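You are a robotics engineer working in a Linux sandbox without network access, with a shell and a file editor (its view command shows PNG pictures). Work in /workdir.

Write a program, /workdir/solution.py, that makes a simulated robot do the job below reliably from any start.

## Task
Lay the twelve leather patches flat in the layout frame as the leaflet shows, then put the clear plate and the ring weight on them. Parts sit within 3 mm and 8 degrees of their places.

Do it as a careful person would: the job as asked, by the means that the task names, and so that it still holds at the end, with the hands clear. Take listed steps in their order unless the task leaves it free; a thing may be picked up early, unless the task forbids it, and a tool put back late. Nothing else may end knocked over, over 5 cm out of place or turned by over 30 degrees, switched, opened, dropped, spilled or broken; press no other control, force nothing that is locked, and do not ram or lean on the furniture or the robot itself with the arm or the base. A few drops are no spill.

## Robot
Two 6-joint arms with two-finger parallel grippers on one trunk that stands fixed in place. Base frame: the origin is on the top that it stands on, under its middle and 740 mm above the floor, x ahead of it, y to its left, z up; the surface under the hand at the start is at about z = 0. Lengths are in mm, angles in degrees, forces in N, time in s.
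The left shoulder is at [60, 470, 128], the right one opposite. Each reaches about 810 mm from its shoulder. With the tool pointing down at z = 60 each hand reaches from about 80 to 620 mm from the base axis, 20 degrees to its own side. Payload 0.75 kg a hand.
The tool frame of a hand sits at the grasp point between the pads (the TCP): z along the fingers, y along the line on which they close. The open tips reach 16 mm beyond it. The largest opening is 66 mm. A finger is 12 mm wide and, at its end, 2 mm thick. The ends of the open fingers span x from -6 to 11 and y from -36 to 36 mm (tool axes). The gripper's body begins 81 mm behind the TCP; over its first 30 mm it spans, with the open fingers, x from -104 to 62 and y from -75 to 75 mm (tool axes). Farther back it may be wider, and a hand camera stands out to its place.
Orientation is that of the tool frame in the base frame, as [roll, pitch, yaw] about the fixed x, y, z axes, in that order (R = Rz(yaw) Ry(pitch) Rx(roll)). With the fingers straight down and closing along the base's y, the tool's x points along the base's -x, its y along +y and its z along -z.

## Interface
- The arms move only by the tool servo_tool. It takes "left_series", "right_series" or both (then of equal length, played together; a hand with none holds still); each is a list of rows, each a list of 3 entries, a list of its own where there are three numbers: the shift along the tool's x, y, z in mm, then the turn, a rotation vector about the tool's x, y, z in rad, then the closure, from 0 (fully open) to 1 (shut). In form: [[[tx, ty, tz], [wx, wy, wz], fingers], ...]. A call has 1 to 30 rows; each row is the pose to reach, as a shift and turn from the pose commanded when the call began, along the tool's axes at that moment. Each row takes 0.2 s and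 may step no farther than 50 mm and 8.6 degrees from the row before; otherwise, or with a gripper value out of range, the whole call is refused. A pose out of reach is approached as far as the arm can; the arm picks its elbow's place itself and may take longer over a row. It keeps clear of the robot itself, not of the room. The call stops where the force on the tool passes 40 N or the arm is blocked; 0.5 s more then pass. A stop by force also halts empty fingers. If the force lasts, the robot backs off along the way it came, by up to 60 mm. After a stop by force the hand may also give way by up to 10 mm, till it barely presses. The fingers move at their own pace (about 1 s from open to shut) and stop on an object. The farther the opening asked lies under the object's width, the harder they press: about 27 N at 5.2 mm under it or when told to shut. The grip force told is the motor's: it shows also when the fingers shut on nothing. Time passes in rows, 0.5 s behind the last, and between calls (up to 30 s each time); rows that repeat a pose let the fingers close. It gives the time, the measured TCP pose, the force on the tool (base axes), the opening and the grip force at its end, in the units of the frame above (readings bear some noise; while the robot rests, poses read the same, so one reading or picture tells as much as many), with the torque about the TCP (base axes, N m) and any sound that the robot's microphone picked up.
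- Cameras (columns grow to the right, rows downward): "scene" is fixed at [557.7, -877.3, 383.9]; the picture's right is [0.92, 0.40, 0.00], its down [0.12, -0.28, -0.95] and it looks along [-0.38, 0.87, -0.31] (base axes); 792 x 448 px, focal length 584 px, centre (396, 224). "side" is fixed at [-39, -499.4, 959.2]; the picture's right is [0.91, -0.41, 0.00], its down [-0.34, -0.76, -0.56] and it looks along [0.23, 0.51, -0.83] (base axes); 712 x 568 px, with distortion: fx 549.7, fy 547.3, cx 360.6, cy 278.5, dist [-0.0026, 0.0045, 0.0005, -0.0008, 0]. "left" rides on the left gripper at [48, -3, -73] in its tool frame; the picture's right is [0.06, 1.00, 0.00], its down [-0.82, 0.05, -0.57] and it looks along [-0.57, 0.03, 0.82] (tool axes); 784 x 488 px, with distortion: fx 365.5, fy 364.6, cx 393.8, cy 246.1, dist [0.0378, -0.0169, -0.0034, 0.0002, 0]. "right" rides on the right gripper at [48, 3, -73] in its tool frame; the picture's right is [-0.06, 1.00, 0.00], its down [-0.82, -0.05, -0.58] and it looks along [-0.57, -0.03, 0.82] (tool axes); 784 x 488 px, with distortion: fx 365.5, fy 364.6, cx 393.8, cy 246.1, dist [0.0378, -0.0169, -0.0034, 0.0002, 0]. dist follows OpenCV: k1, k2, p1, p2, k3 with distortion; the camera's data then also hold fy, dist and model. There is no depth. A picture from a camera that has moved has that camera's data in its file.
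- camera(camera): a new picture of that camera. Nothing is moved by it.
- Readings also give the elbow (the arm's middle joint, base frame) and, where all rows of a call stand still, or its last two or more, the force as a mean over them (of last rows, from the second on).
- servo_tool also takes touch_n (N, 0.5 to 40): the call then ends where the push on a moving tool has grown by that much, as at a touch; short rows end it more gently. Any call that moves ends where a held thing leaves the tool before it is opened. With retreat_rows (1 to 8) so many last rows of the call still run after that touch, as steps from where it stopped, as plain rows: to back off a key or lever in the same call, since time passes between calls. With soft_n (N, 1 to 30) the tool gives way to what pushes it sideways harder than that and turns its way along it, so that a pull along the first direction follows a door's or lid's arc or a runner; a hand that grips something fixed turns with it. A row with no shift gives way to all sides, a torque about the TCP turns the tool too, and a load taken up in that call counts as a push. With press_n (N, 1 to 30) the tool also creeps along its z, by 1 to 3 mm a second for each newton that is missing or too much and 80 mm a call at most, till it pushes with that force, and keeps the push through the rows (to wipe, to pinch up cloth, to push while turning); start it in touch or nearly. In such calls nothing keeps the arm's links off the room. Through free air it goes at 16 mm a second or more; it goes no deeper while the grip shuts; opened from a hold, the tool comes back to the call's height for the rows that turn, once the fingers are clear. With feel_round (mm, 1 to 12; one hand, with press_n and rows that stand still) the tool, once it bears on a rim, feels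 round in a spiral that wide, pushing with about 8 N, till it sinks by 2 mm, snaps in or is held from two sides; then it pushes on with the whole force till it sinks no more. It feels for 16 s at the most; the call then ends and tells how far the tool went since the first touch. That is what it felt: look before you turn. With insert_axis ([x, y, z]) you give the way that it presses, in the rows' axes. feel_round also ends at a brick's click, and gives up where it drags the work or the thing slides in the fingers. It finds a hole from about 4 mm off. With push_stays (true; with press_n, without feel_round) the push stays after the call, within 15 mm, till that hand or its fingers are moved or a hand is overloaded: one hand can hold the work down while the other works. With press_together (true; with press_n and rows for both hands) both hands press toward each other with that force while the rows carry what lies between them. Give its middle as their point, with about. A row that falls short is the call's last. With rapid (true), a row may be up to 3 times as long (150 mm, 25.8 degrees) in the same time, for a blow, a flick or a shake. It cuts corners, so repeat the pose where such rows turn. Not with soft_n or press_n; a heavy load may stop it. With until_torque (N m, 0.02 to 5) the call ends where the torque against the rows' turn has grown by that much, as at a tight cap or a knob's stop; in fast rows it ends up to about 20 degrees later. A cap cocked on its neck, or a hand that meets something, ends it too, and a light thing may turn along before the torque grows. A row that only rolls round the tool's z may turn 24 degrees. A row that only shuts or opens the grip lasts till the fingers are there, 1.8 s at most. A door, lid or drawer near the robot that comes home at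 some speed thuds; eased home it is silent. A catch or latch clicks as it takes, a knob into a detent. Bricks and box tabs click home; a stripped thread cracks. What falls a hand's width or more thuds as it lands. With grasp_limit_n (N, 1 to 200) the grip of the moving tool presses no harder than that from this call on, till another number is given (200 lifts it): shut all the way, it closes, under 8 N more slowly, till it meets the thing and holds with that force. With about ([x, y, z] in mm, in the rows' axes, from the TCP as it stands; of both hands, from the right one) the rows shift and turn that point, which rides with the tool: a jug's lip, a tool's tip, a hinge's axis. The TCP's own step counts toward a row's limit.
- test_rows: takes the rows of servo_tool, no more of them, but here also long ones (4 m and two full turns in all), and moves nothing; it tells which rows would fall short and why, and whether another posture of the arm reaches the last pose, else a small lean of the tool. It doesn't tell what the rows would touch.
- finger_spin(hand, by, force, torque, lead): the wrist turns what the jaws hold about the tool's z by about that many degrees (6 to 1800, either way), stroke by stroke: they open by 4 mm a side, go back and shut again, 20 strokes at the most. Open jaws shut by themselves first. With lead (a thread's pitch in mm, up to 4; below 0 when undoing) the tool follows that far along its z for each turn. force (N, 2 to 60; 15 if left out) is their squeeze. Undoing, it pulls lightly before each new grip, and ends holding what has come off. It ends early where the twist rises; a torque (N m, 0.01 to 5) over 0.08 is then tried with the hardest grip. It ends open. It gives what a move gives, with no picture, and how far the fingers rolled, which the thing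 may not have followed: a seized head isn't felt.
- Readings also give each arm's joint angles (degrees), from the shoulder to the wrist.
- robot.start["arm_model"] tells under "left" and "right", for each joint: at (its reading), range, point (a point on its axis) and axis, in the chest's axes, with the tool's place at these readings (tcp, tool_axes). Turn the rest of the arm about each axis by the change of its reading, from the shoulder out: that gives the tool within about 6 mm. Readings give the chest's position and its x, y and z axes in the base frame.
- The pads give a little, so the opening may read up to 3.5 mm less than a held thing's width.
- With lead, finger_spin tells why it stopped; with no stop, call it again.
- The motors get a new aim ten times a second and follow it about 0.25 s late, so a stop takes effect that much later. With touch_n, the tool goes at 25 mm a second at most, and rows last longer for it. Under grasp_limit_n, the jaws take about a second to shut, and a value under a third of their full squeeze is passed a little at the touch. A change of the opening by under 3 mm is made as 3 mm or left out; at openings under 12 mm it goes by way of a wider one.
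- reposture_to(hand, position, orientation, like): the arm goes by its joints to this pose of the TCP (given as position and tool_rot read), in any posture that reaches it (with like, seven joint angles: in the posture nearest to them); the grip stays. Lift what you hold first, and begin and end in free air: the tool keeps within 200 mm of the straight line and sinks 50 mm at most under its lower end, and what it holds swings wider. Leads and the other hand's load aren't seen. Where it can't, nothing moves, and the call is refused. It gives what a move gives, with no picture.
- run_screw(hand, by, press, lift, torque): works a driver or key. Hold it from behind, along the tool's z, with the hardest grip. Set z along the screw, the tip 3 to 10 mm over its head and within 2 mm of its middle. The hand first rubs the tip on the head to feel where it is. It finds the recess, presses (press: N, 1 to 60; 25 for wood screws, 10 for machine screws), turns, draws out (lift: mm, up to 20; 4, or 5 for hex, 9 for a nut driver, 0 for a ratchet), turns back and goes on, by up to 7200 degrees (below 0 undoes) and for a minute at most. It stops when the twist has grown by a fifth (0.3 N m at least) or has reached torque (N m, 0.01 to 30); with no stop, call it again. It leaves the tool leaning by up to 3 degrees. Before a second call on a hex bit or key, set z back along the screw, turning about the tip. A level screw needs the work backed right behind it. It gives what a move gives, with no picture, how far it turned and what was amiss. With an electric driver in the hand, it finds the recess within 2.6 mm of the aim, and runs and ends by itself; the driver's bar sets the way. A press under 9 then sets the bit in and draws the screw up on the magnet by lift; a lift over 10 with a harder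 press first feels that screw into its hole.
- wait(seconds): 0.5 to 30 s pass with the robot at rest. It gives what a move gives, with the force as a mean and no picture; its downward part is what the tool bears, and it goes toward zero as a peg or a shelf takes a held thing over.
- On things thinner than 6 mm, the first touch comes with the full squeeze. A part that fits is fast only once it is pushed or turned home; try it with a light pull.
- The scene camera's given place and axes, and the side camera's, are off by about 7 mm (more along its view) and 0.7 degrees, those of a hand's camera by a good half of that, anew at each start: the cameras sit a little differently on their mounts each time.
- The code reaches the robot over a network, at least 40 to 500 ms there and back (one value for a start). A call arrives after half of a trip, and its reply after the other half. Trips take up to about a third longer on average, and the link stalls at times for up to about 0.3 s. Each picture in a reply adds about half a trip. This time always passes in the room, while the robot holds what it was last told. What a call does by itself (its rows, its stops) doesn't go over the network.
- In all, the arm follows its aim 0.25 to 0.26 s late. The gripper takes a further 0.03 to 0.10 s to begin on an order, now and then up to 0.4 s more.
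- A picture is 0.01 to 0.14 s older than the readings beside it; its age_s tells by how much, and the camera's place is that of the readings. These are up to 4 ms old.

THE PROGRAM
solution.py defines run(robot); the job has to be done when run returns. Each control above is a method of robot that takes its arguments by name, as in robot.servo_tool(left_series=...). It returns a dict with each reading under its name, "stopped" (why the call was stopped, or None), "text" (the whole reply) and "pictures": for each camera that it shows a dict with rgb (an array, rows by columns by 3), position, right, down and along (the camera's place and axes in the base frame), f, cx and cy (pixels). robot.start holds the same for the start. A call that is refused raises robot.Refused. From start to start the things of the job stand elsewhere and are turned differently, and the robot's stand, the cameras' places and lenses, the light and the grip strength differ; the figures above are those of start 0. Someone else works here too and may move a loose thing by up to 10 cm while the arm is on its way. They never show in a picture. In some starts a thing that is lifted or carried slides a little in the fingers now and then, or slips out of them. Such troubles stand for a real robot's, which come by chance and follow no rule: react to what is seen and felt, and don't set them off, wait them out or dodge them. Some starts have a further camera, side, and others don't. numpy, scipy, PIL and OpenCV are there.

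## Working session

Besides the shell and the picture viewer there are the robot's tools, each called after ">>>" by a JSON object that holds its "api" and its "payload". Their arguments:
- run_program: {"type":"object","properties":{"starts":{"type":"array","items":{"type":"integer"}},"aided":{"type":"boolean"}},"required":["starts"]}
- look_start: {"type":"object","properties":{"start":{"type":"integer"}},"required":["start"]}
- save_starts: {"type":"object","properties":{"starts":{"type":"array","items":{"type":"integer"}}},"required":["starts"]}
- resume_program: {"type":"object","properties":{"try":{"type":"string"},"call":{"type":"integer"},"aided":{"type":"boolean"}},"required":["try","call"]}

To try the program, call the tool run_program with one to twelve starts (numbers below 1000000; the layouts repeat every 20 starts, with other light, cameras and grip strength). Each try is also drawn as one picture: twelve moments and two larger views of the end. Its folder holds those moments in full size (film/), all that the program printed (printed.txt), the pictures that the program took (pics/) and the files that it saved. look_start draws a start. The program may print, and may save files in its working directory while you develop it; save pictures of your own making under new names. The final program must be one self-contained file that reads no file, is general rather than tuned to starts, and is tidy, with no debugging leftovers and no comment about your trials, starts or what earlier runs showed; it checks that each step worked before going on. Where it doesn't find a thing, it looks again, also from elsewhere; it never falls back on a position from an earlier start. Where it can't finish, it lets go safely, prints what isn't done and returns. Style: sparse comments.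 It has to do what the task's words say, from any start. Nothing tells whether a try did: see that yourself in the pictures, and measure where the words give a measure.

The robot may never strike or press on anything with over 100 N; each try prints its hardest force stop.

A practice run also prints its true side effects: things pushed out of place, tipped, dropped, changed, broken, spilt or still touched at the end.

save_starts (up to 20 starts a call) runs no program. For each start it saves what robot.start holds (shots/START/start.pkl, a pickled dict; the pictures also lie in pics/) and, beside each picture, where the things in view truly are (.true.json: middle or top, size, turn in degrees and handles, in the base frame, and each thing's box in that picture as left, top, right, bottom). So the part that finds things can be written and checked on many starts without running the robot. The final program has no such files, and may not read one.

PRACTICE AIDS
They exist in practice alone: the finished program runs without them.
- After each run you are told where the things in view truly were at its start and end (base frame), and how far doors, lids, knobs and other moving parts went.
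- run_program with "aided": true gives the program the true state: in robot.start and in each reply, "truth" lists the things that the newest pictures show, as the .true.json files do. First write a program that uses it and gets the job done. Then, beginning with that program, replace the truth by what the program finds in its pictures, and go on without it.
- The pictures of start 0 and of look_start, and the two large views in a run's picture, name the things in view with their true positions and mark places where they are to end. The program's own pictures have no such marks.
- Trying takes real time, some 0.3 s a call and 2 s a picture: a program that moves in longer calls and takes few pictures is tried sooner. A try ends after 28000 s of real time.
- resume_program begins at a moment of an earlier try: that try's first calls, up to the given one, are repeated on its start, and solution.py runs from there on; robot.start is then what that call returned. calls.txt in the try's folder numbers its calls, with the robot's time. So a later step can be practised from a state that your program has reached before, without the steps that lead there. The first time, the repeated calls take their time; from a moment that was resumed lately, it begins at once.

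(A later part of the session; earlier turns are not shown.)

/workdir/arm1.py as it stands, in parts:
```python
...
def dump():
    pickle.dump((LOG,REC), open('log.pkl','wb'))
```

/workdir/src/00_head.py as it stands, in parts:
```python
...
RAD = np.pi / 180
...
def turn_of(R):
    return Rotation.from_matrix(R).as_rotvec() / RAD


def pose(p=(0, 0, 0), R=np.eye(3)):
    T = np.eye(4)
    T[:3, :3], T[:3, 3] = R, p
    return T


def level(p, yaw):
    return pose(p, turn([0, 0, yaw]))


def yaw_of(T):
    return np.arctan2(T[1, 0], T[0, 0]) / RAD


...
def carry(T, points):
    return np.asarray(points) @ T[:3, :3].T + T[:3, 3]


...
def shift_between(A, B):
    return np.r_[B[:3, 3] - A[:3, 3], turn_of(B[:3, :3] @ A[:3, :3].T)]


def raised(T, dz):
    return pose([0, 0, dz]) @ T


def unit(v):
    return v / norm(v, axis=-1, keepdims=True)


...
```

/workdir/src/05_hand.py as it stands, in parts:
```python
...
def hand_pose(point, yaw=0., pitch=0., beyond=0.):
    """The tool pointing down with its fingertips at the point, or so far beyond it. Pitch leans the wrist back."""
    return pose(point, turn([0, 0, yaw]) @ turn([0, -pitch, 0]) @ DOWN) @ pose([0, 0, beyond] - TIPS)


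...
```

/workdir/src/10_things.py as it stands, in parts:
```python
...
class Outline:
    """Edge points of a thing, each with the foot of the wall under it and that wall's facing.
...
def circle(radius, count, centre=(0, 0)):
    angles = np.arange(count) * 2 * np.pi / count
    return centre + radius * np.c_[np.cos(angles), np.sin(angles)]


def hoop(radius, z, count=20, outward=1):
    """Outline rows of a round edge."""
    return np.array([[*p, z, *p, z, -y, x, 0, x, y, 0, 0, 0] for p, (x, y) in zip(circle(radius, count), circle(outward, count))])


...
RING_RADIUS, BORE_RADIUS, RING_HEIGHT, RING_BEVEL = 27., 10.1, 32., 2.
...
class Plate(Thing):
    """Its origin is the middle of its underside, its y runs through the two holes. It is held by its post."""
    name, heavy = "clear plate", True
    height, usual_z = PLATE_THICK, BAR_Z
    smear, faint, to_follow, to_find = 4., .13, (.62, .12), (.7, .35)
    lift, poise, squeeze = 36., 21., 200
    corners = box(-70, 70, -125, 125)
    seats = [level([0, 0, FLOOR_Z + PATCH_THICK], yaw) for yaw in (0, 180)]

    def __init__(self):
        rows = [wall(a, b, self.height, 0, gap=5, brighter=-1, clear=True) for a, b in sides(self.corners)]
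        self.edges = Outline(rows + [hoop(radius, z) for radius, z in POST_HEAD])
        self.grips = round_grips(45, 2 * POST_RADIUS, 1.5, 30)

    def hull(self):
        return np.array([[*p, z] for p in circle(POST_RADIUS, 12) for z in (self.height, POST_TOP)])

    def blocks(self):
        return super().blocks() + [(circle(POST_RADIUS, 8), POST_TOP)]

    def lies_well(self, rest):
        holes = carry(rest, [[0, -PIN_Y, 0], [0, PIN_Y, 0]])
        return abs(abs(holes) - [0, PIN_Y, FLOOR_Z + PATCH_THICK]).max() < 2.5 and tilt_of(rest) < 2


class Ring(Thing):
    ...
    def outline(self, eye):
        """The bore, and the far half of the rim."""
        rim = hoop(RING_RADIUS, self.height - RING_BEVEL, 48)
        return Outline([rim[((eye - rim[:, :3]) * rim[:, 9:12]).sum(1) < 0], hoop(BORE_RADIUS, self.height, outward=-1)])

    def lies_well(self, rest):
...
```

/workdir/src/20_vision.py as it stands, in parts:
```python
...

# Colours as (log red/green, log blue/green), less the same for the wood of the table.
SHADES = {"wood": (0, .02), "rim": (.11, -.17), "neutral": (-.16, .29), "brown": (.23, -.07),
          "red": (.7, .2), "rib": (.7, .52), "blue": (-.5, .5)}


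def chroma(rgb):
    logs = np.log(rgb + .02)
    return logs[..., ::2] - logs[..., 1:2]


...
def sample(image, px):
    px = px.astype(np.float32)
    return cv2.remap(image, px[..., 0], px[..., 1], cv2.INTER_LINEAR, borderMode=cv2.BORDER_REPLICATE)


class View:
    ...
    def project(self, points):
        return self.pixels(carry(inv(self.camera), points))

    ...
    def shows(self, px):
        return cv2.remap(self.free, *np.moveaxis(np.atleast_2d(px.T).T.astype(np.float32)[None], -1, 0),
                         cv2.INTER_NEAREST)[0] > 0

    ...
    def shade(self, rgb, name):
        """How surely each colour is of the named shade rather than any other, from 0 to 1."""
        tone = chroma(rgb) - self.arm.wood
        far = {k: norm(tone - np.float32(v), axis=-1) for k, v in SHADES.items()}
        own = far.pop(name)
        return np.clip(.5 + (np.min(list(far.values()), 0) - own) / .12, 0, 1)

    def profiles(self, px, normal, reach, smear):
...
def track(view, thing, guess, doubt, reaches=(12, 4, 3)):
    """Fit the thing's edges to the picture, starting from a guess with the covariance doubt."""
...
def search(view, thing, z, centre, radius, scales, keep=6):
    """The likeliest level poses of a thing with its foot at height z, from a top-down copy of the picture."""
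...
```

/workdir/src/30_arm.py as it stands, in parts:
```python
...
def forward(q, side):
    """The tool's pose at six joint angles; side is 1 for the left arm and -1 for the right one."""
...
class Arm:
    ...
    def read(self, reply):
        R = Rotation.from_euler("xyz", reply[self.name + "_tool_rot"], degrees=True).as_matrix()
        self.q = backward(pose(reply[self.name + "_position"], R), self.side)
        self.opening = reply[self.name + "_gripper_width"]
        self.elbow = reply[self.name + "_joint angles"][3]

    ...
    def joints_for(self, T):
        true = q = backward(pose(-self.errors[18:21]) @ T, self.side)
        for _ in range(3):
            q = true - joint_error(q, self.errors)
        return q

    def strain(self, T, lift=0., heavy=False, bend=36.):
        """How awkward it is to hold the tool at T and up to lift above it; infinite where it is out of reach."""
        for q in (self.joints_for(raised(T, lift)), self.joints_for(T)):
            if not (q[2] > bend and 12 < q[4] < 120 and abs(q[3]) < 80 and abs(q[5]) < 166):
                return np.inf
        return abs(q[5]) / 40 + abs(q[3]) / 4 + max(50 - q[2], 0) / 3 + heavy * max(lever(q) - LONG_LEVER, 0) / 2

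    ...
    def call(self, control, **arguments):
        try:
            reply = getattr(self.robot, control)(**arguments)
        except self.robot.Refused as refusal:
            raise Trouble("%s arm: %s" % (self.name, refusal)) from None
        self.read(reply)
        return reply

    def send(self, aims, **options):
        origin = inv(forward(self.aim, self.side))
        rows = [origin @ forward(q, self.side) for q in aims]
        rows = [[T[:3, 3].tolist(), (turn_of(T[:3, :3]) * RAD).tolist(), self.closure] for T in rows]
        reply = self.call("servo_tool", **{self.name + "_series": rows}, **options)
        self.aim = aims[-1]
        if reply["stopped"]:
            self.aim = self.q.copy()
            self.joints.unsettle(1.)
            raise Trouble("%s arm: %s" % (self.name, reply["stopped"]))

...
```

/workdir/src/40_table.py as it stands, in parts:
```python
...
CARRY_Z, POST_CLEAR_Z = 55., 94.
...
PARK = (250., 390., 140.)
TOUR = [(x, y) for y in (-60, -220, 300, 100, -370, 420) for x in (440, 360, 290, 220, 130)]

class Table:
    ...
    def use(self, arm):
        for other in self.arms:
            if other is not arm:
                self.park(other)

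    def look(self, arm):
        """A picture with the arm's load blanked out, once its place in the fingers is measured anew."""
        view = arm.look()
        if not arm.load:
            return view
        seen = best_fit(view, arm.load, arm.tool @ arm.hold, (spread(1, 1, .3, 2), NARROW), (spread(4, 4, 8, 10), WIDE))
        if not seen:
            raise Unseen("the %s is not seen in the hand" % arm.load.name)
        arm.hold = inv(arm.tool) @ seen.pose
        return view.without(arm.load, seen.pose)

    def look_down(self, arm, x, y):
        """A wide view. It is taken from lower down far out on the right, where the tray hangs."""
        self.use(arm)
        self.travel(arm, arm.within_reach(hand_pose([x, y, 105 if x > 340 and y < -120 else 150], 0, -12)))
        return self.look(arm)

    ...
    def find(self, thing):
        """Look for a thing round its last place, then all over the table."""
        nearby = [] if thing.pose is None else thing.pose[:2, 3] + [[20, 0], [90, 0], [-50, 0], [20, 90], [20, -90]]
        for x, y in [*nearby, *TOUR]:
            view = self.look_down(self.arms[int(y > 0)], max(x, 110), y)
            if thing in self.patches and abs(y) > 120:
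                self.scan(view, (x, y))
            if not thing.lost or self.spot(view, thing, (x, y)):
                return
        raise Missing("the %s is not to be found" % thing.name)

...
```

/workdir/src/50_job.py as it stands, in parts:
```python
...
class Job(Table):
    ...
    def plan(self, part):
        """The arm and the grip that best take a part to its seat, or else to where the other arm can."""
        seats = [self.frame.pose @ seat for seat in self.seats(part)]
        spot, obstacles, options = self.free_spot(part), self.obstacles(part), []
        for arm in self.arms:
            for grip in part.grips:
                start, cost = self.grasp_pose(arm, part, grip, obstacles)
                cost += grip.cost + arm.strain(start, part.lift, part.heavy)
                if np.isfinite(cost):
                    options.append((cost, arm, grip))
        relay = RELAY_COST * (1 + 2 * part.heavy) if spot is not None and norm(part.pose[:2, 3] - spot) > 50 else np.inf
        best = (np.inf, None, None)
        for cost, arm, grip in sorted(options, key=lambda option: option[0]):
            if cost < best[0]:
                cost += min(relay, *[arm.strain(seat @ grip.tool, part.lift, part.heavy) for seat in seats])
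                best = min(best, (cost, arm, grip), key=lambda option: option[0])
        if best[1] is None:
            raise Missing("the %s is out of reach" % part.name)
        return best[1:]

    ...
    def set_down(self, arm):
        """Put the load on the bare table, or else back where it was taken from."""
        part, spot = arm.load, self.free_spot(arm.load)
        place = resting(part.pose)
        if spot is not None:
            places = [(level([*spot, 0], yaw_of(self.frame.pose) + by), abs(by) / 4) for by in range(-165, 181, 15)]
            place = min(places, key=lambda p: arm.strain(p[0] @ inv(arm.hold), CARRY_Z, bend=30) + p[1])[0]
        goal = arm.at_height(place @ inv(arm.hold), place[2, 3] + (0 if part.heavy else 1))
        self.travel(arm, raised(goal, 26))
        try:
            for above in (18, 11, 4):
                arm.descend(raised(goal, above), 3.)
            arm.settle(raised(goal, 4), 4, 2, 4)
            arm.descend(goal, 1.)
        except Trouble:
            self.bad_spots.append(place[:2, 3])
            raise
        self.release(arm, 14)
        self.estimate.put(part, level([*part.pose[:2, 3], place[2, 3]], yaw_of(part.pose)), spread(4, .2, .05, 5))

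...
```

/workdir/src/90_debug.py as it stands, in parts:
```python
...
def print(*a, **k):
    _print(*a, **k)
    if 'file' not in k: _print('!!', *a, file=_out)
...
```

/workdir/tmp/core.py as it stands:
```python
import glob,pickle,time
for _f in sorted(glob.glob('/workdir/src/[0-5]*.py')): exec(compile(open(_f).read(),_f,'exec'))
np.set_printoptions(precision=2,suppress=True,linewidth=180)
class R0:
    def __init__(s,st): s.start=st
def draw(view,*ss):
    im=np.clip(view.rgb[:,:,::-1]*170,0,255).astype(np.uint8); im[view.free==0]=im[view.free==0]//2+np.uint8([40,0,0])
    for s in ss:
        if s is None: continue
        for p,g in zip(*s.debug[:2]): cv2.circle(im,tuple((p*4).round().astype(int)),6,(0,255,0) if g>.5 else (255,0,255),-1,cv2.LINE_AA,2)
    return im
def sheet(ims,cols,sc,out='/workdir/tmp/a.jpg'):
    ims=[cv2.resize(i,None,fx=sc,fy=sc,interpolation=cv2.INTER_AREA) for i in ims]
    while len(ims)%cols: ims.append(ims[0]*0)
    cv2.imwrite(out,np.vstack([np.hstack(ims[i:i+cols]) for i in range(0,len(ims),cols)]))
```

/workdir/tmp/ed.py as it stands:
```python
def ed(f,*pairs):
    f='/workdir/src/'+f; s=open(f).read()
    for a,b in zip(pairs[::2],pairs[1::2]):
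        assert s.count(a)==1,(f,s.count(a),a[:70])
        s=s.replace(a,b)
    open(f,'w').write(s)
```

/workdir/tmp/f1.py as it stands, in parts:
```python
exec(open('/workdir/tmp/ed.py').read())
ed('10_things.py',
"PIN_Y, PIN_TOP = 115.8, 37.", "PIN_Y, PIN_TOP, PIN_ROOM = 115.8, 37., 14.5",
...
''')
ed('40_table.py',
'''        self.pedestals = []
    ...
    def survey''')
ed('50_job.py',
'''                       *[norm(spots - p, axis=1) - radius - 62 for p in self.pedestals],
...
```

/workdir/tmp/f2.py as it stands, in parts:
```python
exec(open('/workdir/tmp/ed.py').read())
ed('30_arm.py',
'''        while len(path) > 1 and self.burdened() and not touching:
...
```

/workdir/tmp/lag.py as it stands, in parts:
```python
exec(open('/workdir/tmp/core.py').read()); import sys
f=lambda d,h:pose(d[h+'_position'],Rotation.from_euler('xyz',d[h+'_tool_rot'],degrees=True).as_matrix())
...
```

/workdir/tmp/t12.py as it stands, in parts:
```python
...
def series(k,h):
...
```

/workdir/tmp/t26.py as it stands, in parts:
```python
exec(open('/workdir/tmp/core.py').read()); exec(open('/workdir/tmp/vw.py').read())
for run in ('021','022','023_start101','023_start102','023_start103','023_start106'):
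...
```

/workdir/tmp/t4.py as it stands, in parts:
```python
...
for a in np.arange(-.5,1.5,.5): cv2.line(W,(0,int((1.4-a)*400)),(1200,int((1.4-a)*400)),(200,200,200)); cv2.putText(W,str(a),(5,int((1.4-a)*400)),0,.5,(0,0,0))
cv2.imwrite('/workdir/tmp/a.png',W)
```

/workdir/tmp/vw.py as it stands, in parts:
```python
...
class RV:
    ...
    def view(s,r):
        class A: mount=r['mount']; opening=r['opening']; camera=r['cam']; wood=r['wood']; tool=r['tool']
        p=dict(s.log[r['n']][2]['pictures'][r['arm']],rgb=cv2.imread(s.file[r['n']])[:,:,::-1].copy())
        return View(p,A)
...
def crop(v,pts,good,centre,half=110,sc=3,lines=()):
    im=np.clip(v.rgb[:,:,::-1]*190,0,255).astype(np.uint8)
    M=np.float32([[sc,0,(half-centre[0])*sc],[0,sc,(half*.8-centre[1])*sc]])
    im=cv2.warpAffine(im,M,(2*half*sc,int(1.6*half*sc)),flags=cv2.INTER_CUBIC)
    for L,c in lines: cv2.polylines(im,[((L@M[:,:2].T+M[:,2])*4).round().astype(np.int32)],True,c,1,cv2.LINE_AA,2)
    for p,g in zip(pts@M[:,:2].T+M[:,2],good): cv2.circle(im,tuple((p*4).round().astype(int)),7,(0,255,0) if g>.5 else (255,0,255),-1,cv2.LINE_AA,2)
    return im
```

>>> {"api": "run_program", "payload": {"starts": [110]}}

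```text
start 110: the program ran to its end; ended at 67 s after 235 calls; force stops 0; side effects: none; picture: runs/029_start110/film.png
truly, at the start (base frame, mm): layout frame middle [339.0, 32.0, 19.0], turned -91.0 degrees; leather patch middle [245.0, -255.0, 19.0], turned -83.0 degrees; leather patch middle [252.0, 273.0, 19.0], turned -101.0 degrees; leather patch middle [316.0, -258.0, 19.0], turned -86.0 degrees; leather patch middle [329.0, 363.0, 19.0], turned -95.0 degrees; leather patch middle [318.0, -170.0, 19.0], turned -77.0 degrees; leather patch middle [247.0, 448.0, 19.0], turned -98.0 degrees; leather patch middle [319.0, -342.0, 19.0], turned -87.0 degrees; leather patch middle [329.0, 279.0, 19.0], turned -78.0 degrees; leather patch middle [323.0, 449.0, 19.0], turned -103.0 degrees; leather patch middle [247.0, -170.0, 19.0], turned -84.0 degrees; leather patch middle [240.0, -341.0, 19.0], turned -95.0 degrees; leather patch middle [248.0, 364.0, 19.0], turned -79.0 degrees; pressing plate middle [451.0, 365.0, 51.0], turned -89.0 degrees; ring weight middle [499.0, -233.0, 25.0], turned -5.0 degrees; patch board middle [361.0, -258.0, 9.0], turned -91.0 degrees
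truly, at the end (base frame, mm): layout frame middle [339.0, 32.0, 19.0], turned -91.0 degrees; leather patch middle [245.0, -255.0, 19.0], turned -83.0 degrees; leather patch middle [252.0, 273.0, 19.0], turned -101.0 degrees; leather patch middle [316.0, -258.0, 19.0], turned -86.0 degrees; leather patch middle [329.0, 363.0, 19.0], turned -95.0 degrees; leather patch middle [318.0, -170.0, 19.0], turned -77.0 degrees; leather patch middle [247.0, 448.0, 19.0], turned -98.0 degrees; leather patch middle [319.0, -342.0, 19.0], turned -87.0 degrees; leather patch middle [329.0, 279.0, 19.0], turned -78.0 degrees; leather patch middle [323.0, 449.0, 19.0], turned -103.0 degrees; leather patch middle [247.0, -170.0, 19.0], turned -84.0 degrees; leather patch middle [240.0, -341.0, 19.0], turned -95.0 degrees; leather patch middle [248.0, 364.0, 19.0], turned -79.0 degrees; pressing plate middle [451.0, 365.0, 51.0], turned -89.0 degrees; ring weight middle [499.0, -233.0, 25.0], turned -5.0 degrees; patch board middle [361.0, -258.0, 9.0], turned -91.0 degrees
('right', 75, 0, 0, 0, {'stopped': None, 'text': "right hand would fall short: row 7 (row 7: the arm would meet the robot's body; short by 12.0 mm and 0.0 degrees; no clear posture reaches the last pose from here; it does with the tool turned by [-11.0, 11.0, 0.0] degrees about the base axes)", 'right hand would fall short': "row 7 (row 7: the arm would meet the robot's body; short by 12.0 mm and 0.0 degrees; no clear posture reaches the last pose from here; it does with the tool turned by [-11.0, 11.0, 0.0] degrees about the base axes)"})
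('right', 75, 0, 0, -16, {'stopped': None, 'text': 'every row is in reach', 'every row is in reach': ''})
('right', 75, 0, 0, 16, {'stopped': None, 'text': "right hand would fall short: row 4, 5, 6, 7 (row 4: the arm would meet the robot's body; short by 44.0 mm and 0.0 degrees; no clear posture reaches the last pose from here; it does with the tool turned by [-20.0, 21.0, -6.0] degrees about the base axes)", 'right hand would fall short': "row 4, 5, 6, 7 (row 4: the arm would meet the robot's body; short by 44.0 mm and 0.0 degrees; no clear posture reaches the last pose from here; it does with the tool turned by [-20.0, 21.0, -6.0] degrees about the base axes)"})
('right', 75, 0, 0, 30, {'stopped': None, 'text': "right hand would fall short: row 3, 4, 5, 6, 7 (row 3: the arm would meet the robot's body; short by 22.0 mm and 5.0 degrees; no clear posture reaches the last pose from here)", 'right hand would fall short': "row 3, 4, 5, 6, 7 (row 3: the arm would meet the robot's body; short by 22.0 mm and 5.0 degrees; no clear posture reaches the last pose from here)"})
cpu 2 s, nudges 0
```

```bash
cd /workdir && python3 - <<'EOF'
import pickle,re,collections
res=pickle.load(open('runs/029_start110/res.pkl','rb'))
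T=collections.defaultdict(dict); why=collections.Counter()
for a,x,y,yaw,p,r in res:
    m=re.search(r'short: row (\d).*?\(row \d: (.*?);',r['text'])
    T[a,x,y][yaw,p]=m.group(1) if m else '.' if 'every' in r['text'] else 'R'
    if m: why[m.group(2)]+=1
print(why)
print('                 yaw 0: 0 -16 16 30 | -90 | 180 | 90   (first failing row 3=z100 4=55 5=30 6=15 7=0)')
for k,v in T.items(): print('%-18s'%str(k),' | '.join(' '.join(v.get((yaw,p),'-') for p in (0,-16,16,30)) for yaw in (0,-90,180,90)))
EOF
```

```text
Counter({"the arm would meet the robot's body": 127, 'joint 6 at its end (1 is at the shoulder)': 16})
                 yaw 0: 0 -16 16 30 | -90 | 180 | 90   (first failing row 3=z100 4=55 5=30 6=15 7=0)
('right', 75, 0)   7 . 4 3 | - - - - | 3 3 7 . | 4 4 4 4
('right', 90, 0)   . . 5 3 | - - - - | 3 3 . . | 5 5 5 5
('right', 110, 0)  . . 6 4 | - - - - | 5 3 . . | . . . .
('right', 130, 0)  . . . 5 | - - - - | . 3 . . | . . . .
('right', 60, 50)  5 . 5 3 | - - - - | 5 3 6 . | 5 - 4 3
('right', 60, -50) 5 . 5 3 | - - - - | 3 3 6 . | 5 3 5 5
('right', 90, 60)  . . . 3 | - - - - | . 3 . . | . - 6 5
('right', 90, -60) . . . 6 | - - - - | . 3 . . | . 5 . -
('right', 20, 80)  4 5 3 3 | - - - - | 4 3 5 5 | . - 5 3
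('right', 20, -80) 4 5 3 3 | - - - - | 3 3 5 5 | 5 3 7 -
('left', 75, 0)    7 . 4 3 | 4 4 4 4 | 3 3 7 . | - - - -
('left', 90, 0)    . . 4 3 | 5 5 5 5 | 3 3 . . | - - - -
('left', 110, 0)   . . 6 4 | . . . . | 5 3 . . | - - - -
('left', 130, 0)   . . . 5 | . . . . | . 3 . . | - - - -
('left', 60, 50)   5 . 5 3 | 5 3 5 5 | 3 3 6 . | - - - -
('left', 60, -50)  5 . 5 3 | 5 - 4 3 | 5 3 6 . | - - - -
('left', 90, 60)   . . . 6 | 7 5 . - | . 3 . . | - - - -
('left', 90, -60)  . . . 3 | . - 7 5 | . 3 . . | - - - -
('left', 20, 80)   4 5 3 3 | 5 3 7 - | 3 3 5 5 | - - - -
('left', 20, -80)  4 5 3 3 | . - 5 3 | 4 3 5 5 | - - - -
```

```bash
cd /workdir && cat tmp/plot.py | head -30; cat > tmp/t30.py <<'EOF'
exec(open('/workdir/tmp/core.py').read()); exec(open('/workdir/tmp/vw.py').read())
import collections
S=collections.defaultdict(list)
for d in sorted(glob.glob('/workdir/runs/02[348]_*')):
    try: R=RV(d.split('/')[-1])
    except Exception as e: print(d,e); continue
    done=set()
    for r in R.views:
        if not r['seen'] or r['seen'][1]<.85 or (r['n'],r['name']) in done or r['name'] in('layout frame','clear plate') or r['n'] not in R.file: continue
        if r['who']=='look' and r['n']%3: continue
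        done.add((r['n'],r['name'])); th=R.things[r['name']]; v=R.view(r); T=r['seen'][0]
        def tone(P):
            px=v.project(carry(T,P)); ok=v.shows(px)
            if ok.sum()<3: return None
            c=np.median(sample(v.rgb,px[None])[0,ok],0); return np.r_[chroma(c)-r['wood'],c[1]]
        k=r['name'].split()[0]; t=tone(np.c_[th.corners*(.65),[th.height]*len(th.corners)])
        if t is not None: S[k].append(np.r_[t,int(d[-3:]),r['n']])
        if r['who']=='sight' and k!='ring':
            t=tone(np.c_[th.corners*1.25,[-8*(T[2,3]>12)]*4])
            if t is not None: S['board' if T[2,3]>12 else 'table'].append(np.r_[t,int(d[-3:]),r['n']])
pickle.dump(dict(S),open('/workdir/tmp/tones.pkl','wb'))
im=np.full((800,1000,3),255,np.uint8); C=dict(black=(0,0,0),grey=(150,150,150),brown=(20,80,160),red=(0,0,255),ring=(255,80,0),board=(200,0,200),table=(0,180,0))
P=lambda t:(int(400+t[0]*550),int(600-t[1]*550))
for k,v in S.items():
    v=np.array(v); print(k,len(v),np.percentile(v[:,:3],[1,50,99],axis=0).T.tolist().__repr__()[:0],*[np.percentile(v[:,i],[1,50,99]) for i in range(3)])
    for t in v: cv2.circle(im,P(t),2,C[k],-1)
for k,v in SHADES.items(): cv2.drawMarker(im,P(v),(0,160,255),0,20,2); cv2.putText(im,k,(P(v)[0]+10,P(v)[1]-10),0,.5,(0,100,200),1)
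cv2.drawMarker(im,P((.1,.12)),(20,80,160),1,14,2)
cv2.imwrite('/workdir/tmp/a.png',im)
EOF
python3 tmp/t30.py
```

```text
import cv2,numpy as np
COL=[(255,0,0),(0,0,255),(0,150,0),(0,140,255),(200,0,200),(150,150,0),(0,0,0)]
def panel(series,w=500,h=260,title='',dots=True,lines=True):
    im=np.full((h,w,3),255,np.uint8)
    xs=np.concatenate([np.asarray(s[0],float) for s in series]); ys=np.concatenate([np.asarray(s[1],float) for s in series])
    x0,x1,y0,y1=xs.min(),xs.max()+1e-9,ys.min(),ys.max()+1e-9
    f=lambda x,y:(int(45+(x-x0)/(x1-x0)*(w-55)),int(h-20-(y-y0)/(y1-y0)*(h-40)))
    for y in np.linspace(y0,y1,5): cv2.line(im,f(x0,y),f(x1,y),(220,220,220)); cv2.putText(im,'%.2f'%y,(0,f(x0,y)[1]+4),0,.4,(0,0,0))
    for x in np.linspace(x0,x1,5): cv2.putText(im,'%.1f'%x,(f(x,y0)[0]-20,h-4),0,.4,(0,0,0))
    for k,s in enumerate(series):
        P=[f(a,b) for a,b in zip(*s)]
        if lines:
            for a,b in zip(P,P[1:]): cv2.line(im,a,b,COL[k%7],1,cv2.LINE_AA)
        if dots:
            for a in P: cv2.circle(im,a,2,COL[k%7],-1)
    cv2.putText(im,title,(50,14),0,.5,(0,0,0))
    return im
def grid(ps,cols,out):
    while len(ps)%cols: ps.append(np.full_like(ps[0],255))
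    cv2.imwrite(out,np.vstack([np.hstack(ps[i:i+cols]) for i in range(0,len(ps),cols)]))
black 320  [-0.16 -0.13 -0.1 ] [0.22 0.26 0.3 ] [0.26 0.33 0.49]
board 351  [-0.02  0.    0.1 ] [-0.02  0.05  0.09] [0.59 0.8  0.92]
table 97  [-0.03 -0.01  0.01] [-0.04 -0.    0.02] [0.72 0.85 0.94]
grey 257  [-0.19 -0.18 -0.16] [0.29 0.31 0.33] [0.52 0.71 0.9 ]
brown 166  [0.18 0.24 0.28] [-0.15 -0.08  0.06] [0.33 0.44 0.6 ]
red 213  [0.7  0.86 0.93] [0.14 0.19 0.23] [0.25 0.35 0.45]
ring 50  [-0.64 -0.58 -0.46] [0.53 0.59 0.62] [0.33 0.42 0.54]
```

View /workdir/tmp/a.png

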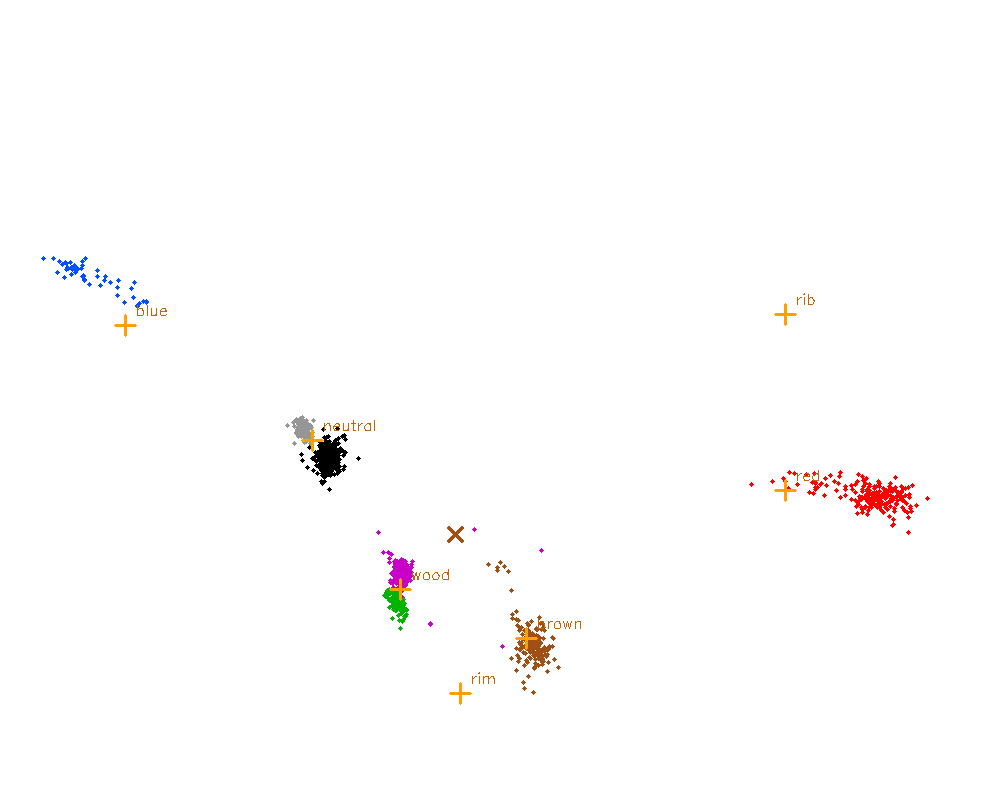

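```bash
cd /workdir && cat > tmp/t31.py <<'EOF'
exec(open('/workdir/tmp/core.py').read()); import re
res=pickle.load(open('runs/029_start110/res.pkl','rb')); X=[];Y=[];K=[]
for a,x,y,yaw,p,r in res:
    t=r['text']
    if 'joint 6' in t: continue
    m=re.search(r'short: row ([\d, ]+) \(',t); bad=[int(i) for i in m.group(1).split(',')] if m else []
    if 1 in bad or 2 in bad: continue
    for i,z in zip(range(3,8),(100,55,30,15,0)):
        if bad and i>bad[0]: break
        X.append(hand_pose([x,y,z],yaw,p)); Y.append(i in bad); K.append((a,x,y,yaw,p,z))
X=np.array(X);Y=np.array(Y); print(len(Y),Y.sum())
def gap(v):
    lean,x0,R,R0,h0,cx,cz,ry,rz,mx,mz=v
    P=np.array([[cx,0,cz],[20,ry,rz],[20,-ry,rz],[-20,ry,rz],[-20,-ry,rz],[mx,0,mz],[0,50,-20],[0,-50,-20],[0,36,16],[0,-36,16]])
    W=np.einsum('nij,kj->nki',X[:,:3,:3],P)+X[:,None,:3,3]
    pole=np.hypot(W[...,0]-x0+lean*W[...,2],W[...,1])-R
    return pole.min(1)
v=np.array([.45,20,50,0,0,62,-85,75,-85,-104,-90.]); sc=np.array([.03,3,3,0,0,3,5,3,5,3,5])
def loss(v):
    g=gap(v); return (np.maximum(g[Y]+1,0)**2).sum()*3+(np.maximum(-g[~Y],0)**2).sum()
rng=np.random.default_rng(0); b=loss(v)
for free in ([0,1,2],[0,1,2,5,7,9]):
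  for i in range(4000):
    w=v.copy(); w[free]+=(sc*rng.normal(size=11)*rng.random()**2)[free]; l=loss(w)
    if l<b: b,v=l,w
  g=gap(v); print(v,b,'worst miss',np.sort(g[Y])[-6:],'worst false',np.sort(g[~Y])[:6])
print([K[i] for i in np.flatnonzero(Y)[np.argsort(-g[Y])[:6]]]); print([K[i] for i in np.flatnonzero(~Y)[np.argsort(g[~Y])[:6]]])
EOF
python3 tmp/t31.py
```

```text
744 127
[   0.35    8.15   55.37    0.      0.     62.    -85.     75.    -85.   -104.    -90.  ] 6111.093885618182 worst miss [ 8.53  8.53  8.53  8.53 14.97 14.97] worst false [-18.49 -18.49 -17.12 -17.12 -14.18 -14.18]
[  0.33   7.83  55.43   0.     0.    63.18 -85.    65.37 -85.   -91.65 -90.  ] 4802.001906427111 worst miss [ 6.15  6.15  6.15  6.36 12.68 12.68] worst false [-18.56 -18.56 -17.43 -17.43 -13.63 -13.63]
[('right', 90, 60, 0, 30, 100), ('left', 90, -60, 0, 30, 100), ('left', 90, 60, -90, 0, 0), ('right', 60, -50, 0, 0, 30), ('left', 60, 50, 0, 0, 30), ('left', 60, -50, 0, 0, 30)]
[('left', 20, -80, -90, 16, 55), ('right', 20, 80, 90, 16, 55), ('right', 20, 80, 90, 16, 100), ('left', 20, -80, -90, 16, 100), ('right', 75, 0, 0, 16, 100), ('left', 75, 0, 0, 16, 100)]
```

```bash
cd /workdir && cat > tmp/f3.py <<'EOF'
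exec(open('/workdir/tmp/ed.py').read())
ed('10_things.py',
'''        """The bore, and the far half of the rim."""
        rim = hoop(RING_RADIUS, self.height - RING_BEVEL, 48)
        return Outline([rim[((eye - rim[:, :3]) * rim[:, 9:12]).sum(1) < 0], hoop(BORE_RADIUS, self.height, outward=-1)])
''','''        """The bore, and the silhouette: the far half of the upper rim and the near half of the lower one."""
        rows = [hoop(BORE_RADIUS, self.height, outward=-1)]
        for z, up in ((self.height, 1), (0, -1)):
            wide, narrow = hoop(RING_RADIUS, z - up * RING_BEVEL, 48), hoop(RING_RADIUS - RING_BEVEL, z, 48)
            to_eye = up * (eye - wide[:, :3])
            outward = (to_eye * wide[:, 9:12]).sum(1)
            rows.append(np.where((outward + up * to_eye[:, 2] > 0)[:, None] if up > 0 else
                                 (-outward - to_eye[:, 2] * -1 < 0)[:, None], wide, narrow)[outward < 0])
        return Outline(rows)
''',
'''            rows.append(np.where((outward + up * to_eye[:, 2] > 0)[:, None] if up > 0 else
                                 (-outward - to_eye[:, 2] * -1 < 0)[:, None], wide, narrow)[outward < 0])
''','''            steep = abs(to_eye[:, 2]) > abs(outward)
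            rows.append(np.where(steep[:, None], wide, narrow)[outward < 0])
''')
ed('20_vision.py',
'''# Colours as (log red/green, log blue/green), less the same for the wood of the table.
SHADES = {"wood": (0, .02), "rim": (.11, -.17), "neutral": (-.16, .29), "brown": (.23, -.07),
          "red": (.7, .2), "rib": (.7, .52), "blue": (-.5, .5)}
''','''# Colours as (log red/green, log blue/green), less the same for the wood of the table. Glare makes leather paler.
SHADES = [("wood", 0, .02), ("rim", .11, -.17), ("rib", .7, .52), ("neutral", -.16, .29), ("blue", -.5, .5),
          ("brown", .23, -.07), ("brown", .15, .1), ("red", .7, .2), ("red", .48, .2)]
''',
'''        far = {k: norm(tone - np.float32(v), axis=-1) for k, v in SHADES.items()}
        own = far.pop(name)
        return np.clip(.5 + (np.min(list(far.values()), 0) - own) / .12, 0, 1)
''','''        far = np.array([norm(tone - np.float32(shade[1:]), axis=-1) for shade in SHADES])
        own = np.array([shade[0] == name for shade in SHADES])
        return np.clip(.5 + (far[~own].min(0) - far[own].min(0)) / .12, 0, 1)
''')
ed('30_arm.py',
'''    def send(self, aims, **options):
        origin = inv(forward(self.aim, self.side))
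        rows = [origin @ forward(q, self.side) for q in aims]
        rows = [[T[:3, 3].tolist(), (turn_of(T[:3, :3]) * RAD).tolist(), self.closure] for T in rows]
        reply = self.call("servo_tool", **{self.name + "_series": rows}, **options)
''','''    def series(self, aims):
        origin = inv(forward(self.aim, self.side))
        rows = [origin @ forward(q, self.side) for q in aims]
        return {self.name + "_series": [[T[:3, 3].tolist(), (turn_of(T[:3, :3]) * RAD).tolist(), self.closure] for T in rows]}

    def clears_trunk(self, T):
        """Whether the tool can go down to T, and a little nearer to the trunk."""
        near = pose(-4 * unit(T[:3, 3] * [1, 1, 0]) - [0, 0, 4]) @ T
        aims = [*np.linspace(self.aim, self.joints_for(raised(near, 90)), 5)[1:], self.joints_for(near)]
        return "fall short" not in self.robot.test_rows(**self.series(aims))["text"]

    def send(self, aims, **options):
        reply = self.call("servo_tool", **self.series(aims), **options)
''')
ed('40_table.py',
"for x in (440, 360, 290, 220, 130)]", "for x in (440, 360, 290, 220, 140, 60)]",
'''    def look(self, arm):
''','''    def has_room(self, arm, T):
        if norm(T[:2, 3]) > 190:
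            return True
        self.use(arm)
        return arm.clears_trunk(T)

    def look(self, arm):
''',
'''[[20, 0], [90, 0], [-50, 0], [20, 90], [20, -90]]
        for x, y in [*nearby, *TOUR]:
            view = self.look_down(self.arms[int(y > 0)], max(x, 110), y)
''','''NEARBY
        for x, y in [*nearby, *TOUR, *np.add(TOUR, [30, 55])]:
            view = self.look_down(self.arms[int(y > 0)], max(x, 60 if abs(y) < 250 else 130), y)
''',
"TOUR = ", "NEARBY = [(20, 0), (90, 0), (-50, 0), (20, 90), (20, -90), (-100, 0), (-50, 90), (-50, -90)]\nTOUR = ")
ed('50_job.py',
"options.append((cost, arm, grip))", "options.append((cost, arm, grip, start))",
'''        for cost, arm, grip in sorted(''', '''        for cost, arm, grip, start in sorted(''',
'''                best = min(best, (cost, arm, grip), key=lambda option: option[0])
''','''            if cost < best[0] and self.has_room(arm, start):
                best = cost, arm, grip
''',
'''            places = [(level([*spot, 0], yaw_of(self.frame.pose) + by), abs(by) / 4) for by in range(-165, 181, 15)]
            place = min(places, key=lambda p: arm.strain(p[0] @ inv(arm.hold), CARRY_Z, bend=30) + p[1])[0]
''','''            turned = {by: level([*spot, 0], yaw_of(self.frame.pose) + by) for by in range(-165, 181, 15)}
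            costs = {by: arm.strain(T @ inv(arm.hold), CARRY_Z, bend=30) + abs(by) / 4 for by, T in turned.items()}
            places = (turned[by] for by in sorted(costs, key=costs.get) if np.isfinite(costs[by]))
            place = next((T for T in places if self.has_room(arm, T @ inv(arm.hold))), place)
''')
EOF
python3 tmp/f3.py; cat > tmp/t32.py <<'EOF'
# regression: re-track stored views with the current code
exec(open('/workdir/tmp/core.py').read()); exec(open('/workdir/tmp/vw.py').read())
import sys,collections
key=sys.argv[1]; S=collections.defaultdict(list)
for pat in sys.argv[2:]:
  for d in sorted(glob.glob('/workdir/runs/'+pat+'*')):
    try: R=RV(d.split('/')[-1])
    except Exception: continue
    done=set()
    for r in R.views:
        if key not in r['name'] or not r['seen'] or r['n'] not in R.file or (r['n'],r['name']) in done: continue
        done.add((r['n'],r['name'])); v=R.view(r); th=R.things[r['name']]
        s=track(v,th,r['guess'],r['doubt'],r['reaches'])
        if s is None: print('none',d,r['n']); continue
        e=shift_between(r['seen'][0],s.pose); S[r['who']].append([r['seen'][1],s.agree,s.share,norm(e[:2]),e[2],norm(e[3:5]),e[5]])
        if s.agree<r['seen'][1]-.15 or s.agree<.7 or norm(e[:3])>1.5: print(d[-12:],r['n'],r['who'],r['name'],'%.2f -> %.2f sh %.2f'%(r['seen'][1],s.agree,s.share),e)
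for k,v in S.items(): print(k,len(v),'old new share xy z tilt yaw\n',np.percentile(v,[5,50,95],axis=0))
EOF
python3 tmp/t32.py ring 024 028
```

```text
024_start106 437 sight ring weight 1.00 -> 0.81 sh 1.00 [-0.04 -0.04  0.01 -0.06  0.06 -0.03]
024_start106 439 sight ring weight 1.00 -> 0.81 sh 1.00 [ 0.01  0.01 -0.01  0.01 -0.01 -0.19]
024_start106 447 look ring weight 0.96 -> 0.73 sh 0.79 [-0.01 -0.02 -0.03 -0.05  0.02 -0.  ]
024_start106 454 look ring weight 0.96 -> 0.72 sh 0.79 [-0.01 -0.01 -0.04 -0.05  0.02 -0.  ]
024_start106 462 look ring weight 0.96 -> 0.74 sh 0.79 [-0.01 -0.01 -0.04 -0.04  0.02 -0.  ]
024_start106 479 look ring weight 0.95 -> 0.71 sh 0.79 [-0.02  0.   -0.04 -0.04  0.03 -0.  ]
024_start106 491 look ring weight 0.96 -> 0.73 sh 0.79 [-0.02 -0.02 -0.02 -0.04  0.03 -0.  ]
024_start106 500 look ring weight 0.96 -> 0.74 sh 0.79 [-0.02 -0.01 -0.04 -0.04  0.04 -0.  ]
024_start106 502 look ring weight 0.96 -> 0.73 sh 0.79 [-0.02 -0.01 -0.03 -0.04  0.04  0.  ]
024_start106 504 look ring weight 0.95 -> 0.73 sh 0.79 [-0.02 -0.02 -0.03 -0.04  0.04 -0.  ]
024_start106 511 check ring weight 0.78 -> 0.66 sh 1.00 [ 0.01  0.03 -0.01  0.01 -0.01  0.01]
024_start107 422 look ring weight 1.00 -> 0.74 sh 0.84 [-0.57 -1.31  0.22 -0.09  0.05  0.03]
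024_start107 425 look ring weight 1.00 -> 0.75 sh 0.84 [-0.57 -1.35  0.25 -0.1   0.07  0.06]
024_start107 442 look ring weight 1.00 -> 0.68 sh 0.84 [-0.64 -1.33  0.19 -0.08  0.04  0.01]
024_start107 448 look ring weight 1.00 -> 0.70 sh 0.84 [-0.6  -1.34  0.18 -0.09  0.06  0.01]
024_start107 465 look ring weight 1.00 -> 0.68 sh 0.84 [-0.65 -1.33  0.2  -0.1   0.01  0.05]
024_start107 468 look ring weight 1.00 -> 0.68 sh 0.84 [-0.64 -1.29  0.16 -0.09  0.03  0.01]
024_start107 479 look ring weight 1.00 -> 0.68 sh 0.84 [-0.64 -1.32  0.19 -0.09  0.02  0.  ]
024_start107 482 look ring weight 1.00 -> 0.72 sh 0.84 [-0.59 -1.33  0.2  -0.1   0.05  0.01]
024_start107 493 look ring weight 1.00 -> 0.70 sh 0.84 [-0.62 -1.32  0.2  -0.08  0.03  0.01]
024_start107 495 look ring weight 1.00 -> 0.72 sh 0.84 [-0.62 -1.32  0.19 -0.08  0.05  0.01]
024_start107 504 look ring weight 1.00 -> 0.72 sh 0.84 [-0.62 -1.36  0.22 -0.09  0.05  0.01]
024_start107 508 look ring weight 1.00 -> 0.70 sh 0.84 [-0.63 -1.32  0.18 -0.08  0.05  0.02]
024_start107 521 look ring weight 1.00 -> 0.72 sh 0.84 [-0.62 -1.34  0.2  -0.08  0.06  0.01]
024_start107 537 look ring weight 1.00 -> 0.70 sh 0.84 [-0.59 -1.34  0.21 -0.12  0.02  0.03]
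024_start107 541 look ring weight 1.00 -> 0.68 sh 0.84 [-0.64 -1.3   0.17 -0.12 -0.03  0.02]
024_start107 543 look ring weight 0.49 -> 0.64 sh 0.82 [-1.29 -2.21  0.44  0.08 -0.08 -0.01]
024_start107 547 look ring weight 1.00 -> 0.76 sh 0.79 [-0.41 -1.06  0.31 -0.3   0.11  0.12]
024_start107 549 look ring weight 1.00 -> 0.74 sh 0.79 [-0.42 -1.07  0.32 -0.25  0.09  0.03]
024_start107 556 look ring weight 1.00 -> 0.73 sh 0.79 [-0.42 -1.09  0.3  -0.15  0.05 -0.04]
024_start107 561 look ring weight 1.00 -> 0.72 sh 0.79 [-0.42 -1.1   0.29 -0.13  0.05 -0.02]
024_start107 563 look ring weight 1.00 -> 0.75 sh 0.79 [-0.42 -1.11  0.33 -0.14  0.03  0.03]
024_start108 752 sight ring weight 1.00 -> 0.84 sh 1.00 [ 0.   -0.02  0.02 -0.03 -0.02  0.12]
024_start108 796 check ring weight 0.86 -> 0.66 sh 1.00 [ 0.    0.01 -0.    0.    0.   -0.  ]
024_start116 448 sight ring weight 1.00 -> 0.81 sh 1.00 [ 0.    0.   -0.01 -0.   -0.   -0.  ]
024_start116 450 sight ring weight 1.00 -> 0.79 sh 1.00 [ 0.  0.  0.  0. -0.  0.]
024_start116 457 look ring weight 1.00 -> 0.74 sh 0.78 [-0.03  0.03 -0.08 -0.04  0.06 -0.01]
024_start116 474 look ring weight 0.99 -> 0.74 sh 0.78 [-0.05  0.02 -0.12 -0.07  0.11 -0.03]
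024_start116 491 look ring weight 0.99 -> 0.73 sh 0.78 [-0.05  0.01 -0.1  -0.08  0.1  -0.03]
024_start116 493 look ring weight 0.97 -> 0.72 sh 0.78 [-0.04  0.01 -0.11 -0.07  0.09 -0.01]
024_start116 500 check ring weight 0.78 -> 0.62 sh 1.00 [-0.01 -0.   -0.    0.    0.   -0.  ]
024_start120 389 sight ring weight 1.00 -> 0.75 sh 1.00 [-0.01  0.    0.    0.01  0.01  0.01]
024_start120 391 sight ring weight 1.00 -> 0.75 sh 1.00 [ 0.01 -0.   -0.   -0.   -0.01 -0.03]
024_start120 401 look ring weight 0.33 -> 0.37 sh 0.84 [-0.03 -0.33  0.16 -0.09  0.06 -0.02]
024_start120 403 look ring weight 0.95 -> 0.68 sh 0.79 [-0.01  0.01 -0.08  0.08  0.03 -0.05]
024_start120 405 look ring weight 0.99 -> 0.70 sh 0.79 [-0.03 -0.01 -0.13  0.09  0.05 -0.01]
024_start120 407 look ring weight 0.99 -> 0.70 sh 0.79 [-0.02 -0.01 -0.14  0.11  0.04 -0.03]
024_start120 409 look ring weight 0.99 -> 0.72 sh 0.79 [-0.02  0.03 -0.1   0.11  0.04 -0.05]
024_start120 414 look ring weight 0.97 -> 0.71 sh 0.79 [-0.02  0.02 -0.1   0.11  0.04 -0.03]
024_start120 416 look ring weight 0.96 -> 0.69 sh 0.79 [-0.   -0.04 -0.19  0.1   0.03 -0.04]
024_start120 423 check ring weight 0.76 -> 0.70 sh 1.00 [-0.01 -0.12 -0.06 -0.03  0.02  0.02]
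028_start109 431 check ring weight 0.68 -> 0.68 sh 0.50 [ 0. -0.  0.  0.  0. -0.]
028_start111 444 look ring weight 0.78 -> 0.56 sh 0.88 [-0.32 -0.6  -0.46 -0.08 -0.07  0.02]
028_start111 446 look ring weight 0.75 -> 0.64 sh 0.88 [-0.31 -0.45 -0.65 -0.12 -0.    0.06]
028_start111 448 look ring weight 0.74 -> 0.60 sh 0.88 [-0.28 -0.56 -0.53 -0.13  0.02  0.03]
028_start111 455 check ring weight 0.68 -> 0.68 sh 0.74 [0. 0. 0. 0. 0. 0.]
028_start112 405 look ring weight 1.00 -> 0.82 sh 0.85 [-0.91 -1.36  0.31 -0.1   0.11  0.02]
028_start112 418 look ring weight 1.00 -> 0.80 sh 0.85 [-0.91 -1.35  0.27 -0.08  0.11  0.11]
028_start112 420 look ring weight 1.00 -> 0.83 sh 0.85 [-0.92 -1.3   0.28 -0.18  0.15  0.07]
028_start112 427 check ring weight 0.77 -> 0.70 sh 0.82 [ 0.01 -0.    0.   -0.   -0.   -0.  ]
028_start113 487 sight ring weight 0.00 -> 0.00 sh 1.00 [0. 0. 0. 0. 0. 0.]
028_start113 495 sight ring weight 1.00 -> 0.53 sh 0.91 [ 1.08 -3.49 -3.77 -2.93 -0.93  1.59]
028_start113 497 sight ring weight 1.00 -> 0.76 sh 1.00 [-0. -0. -0. -0.  0. -0.]
028_start113 636 sight ring weight 1.00 -> 0.82 sh 1.00 [-0.    0.01  0.04 -0.   -0.01  0.06]
028_start117 423 look ring weight 0.85 -> 0.67 sh 0.88 [-0.44  0.52 -0.53  0.14  0.06  0.01]
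028_start117 425 look ring weight 0.85 -> 0.68 sh 0.88 [-0.41  0.57 -0.52  0.13  0.05 -0.01]
028_start117 436 look ring weight 0.85 -> 0.61 sh 0.88 [-0.42  0.61 -0.46  0.14  0.04  0.04]
028_start117 445 check ring weight 0.62 -> 0.62 sh 0.60 [ 0. -0.  0. -0. -0. -0.]
sight 30 old new share xy z tilt yaw
 [[ 0.93  0.63  0.76  0.   -0.13  0.   -1.95]
 [ 1.    0.87  0.9   0.01  0.    0.02 -0.  ]
 [ 1.    1.    1.    0.58  0.05  0.88  1.51]]
look 64 old new share xy z tilt yaw
 [[ 0.53  0.62  0.78  0.02 -0.58  0.05 -0.04]
 [ 0.97  0.72  0.84  0.63 -0.01  0.12  0.01]
 [ 1.    0.92  0.89  1.57  0.31  0.45  0.19]]
check 9 old new share xy z tilt yaw
 [[ 0.64  0.62  0.54  0.   -0.04  0.   -0.  ]
 [ 0.77  0.68  0.82  0.01 -0.    0.   -0.  ]
 [ 0.86  0.75  1.    0.08  0.    0.03  0.02]]
```

```bash
cd /workdir && cat > tmp/t33.py <<'EOF'
exec(open('/workdir/tmp/core.py').read()); exec(open('/workdir/tmp/vw.py').read())
import sys; ims=[]; key=sys.argv[1]; half=int(sys.argv[2])
for a in sys.argv[3:]:
    d,n=a.split(':'); R=RV(d); r=[q for q in R.views if q['n']==int(n) and key in q['name']][-1]; v=R.view(r); th=R.things[r['name']]
    s=track(v,th,r['guess'],r['doubt'],r['reaches']); print(a,r['who'],round(s.agree,2),round(s.share,2),shift_between(r['guess'],s.pose))
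    im=crop(v,s.debug[0],s.debug[1],v.project(carry(s.pose,[0,0,th.height/2])),half=half,sc=2)
    c=v.project(carry(s.pose,[0,0,th.height/2]))
    for p in (v.project(s.debug[4])-c+[half,half*.8])*2: cv2.circle(im,tuple(p.round().astype(int)),1,(0,255,255),-1)
    ims.append(im)
sheet(ims,min(3,len(ims)),1)
EOF
python3 tmp/t33.py ring 130 028_start113:471 024_start106:447 024_start107:442 028_start111:444 028_start117:445 024_start116:450
```

```text
028_start113:471 look 0.77 0.94 [-0.28  0.13 -0.07  0.01 -0.03 -0.02]
024_start106:447 look 0.73 0.79 [-0.49 -0.53  0.7   0.08 -0.07  0.01]
024_start107:442 look 0.68 0.84 [-0.63 -1.3   0.19 -0.08  0.04  0.01]
028_start111:444 look 0.87 0.9 [-0.74 -1.55 -0.15 -2.31  0.99  0.01]
028_start117:445 check 0.64 0.6 [-1.21  0.69 -0.94  0.06  0.08  0.  ]
024_start116:450 sight 0.79 1.0 [ 0.12 -0.07  0.17 -0.01  0.01  0.07]
```

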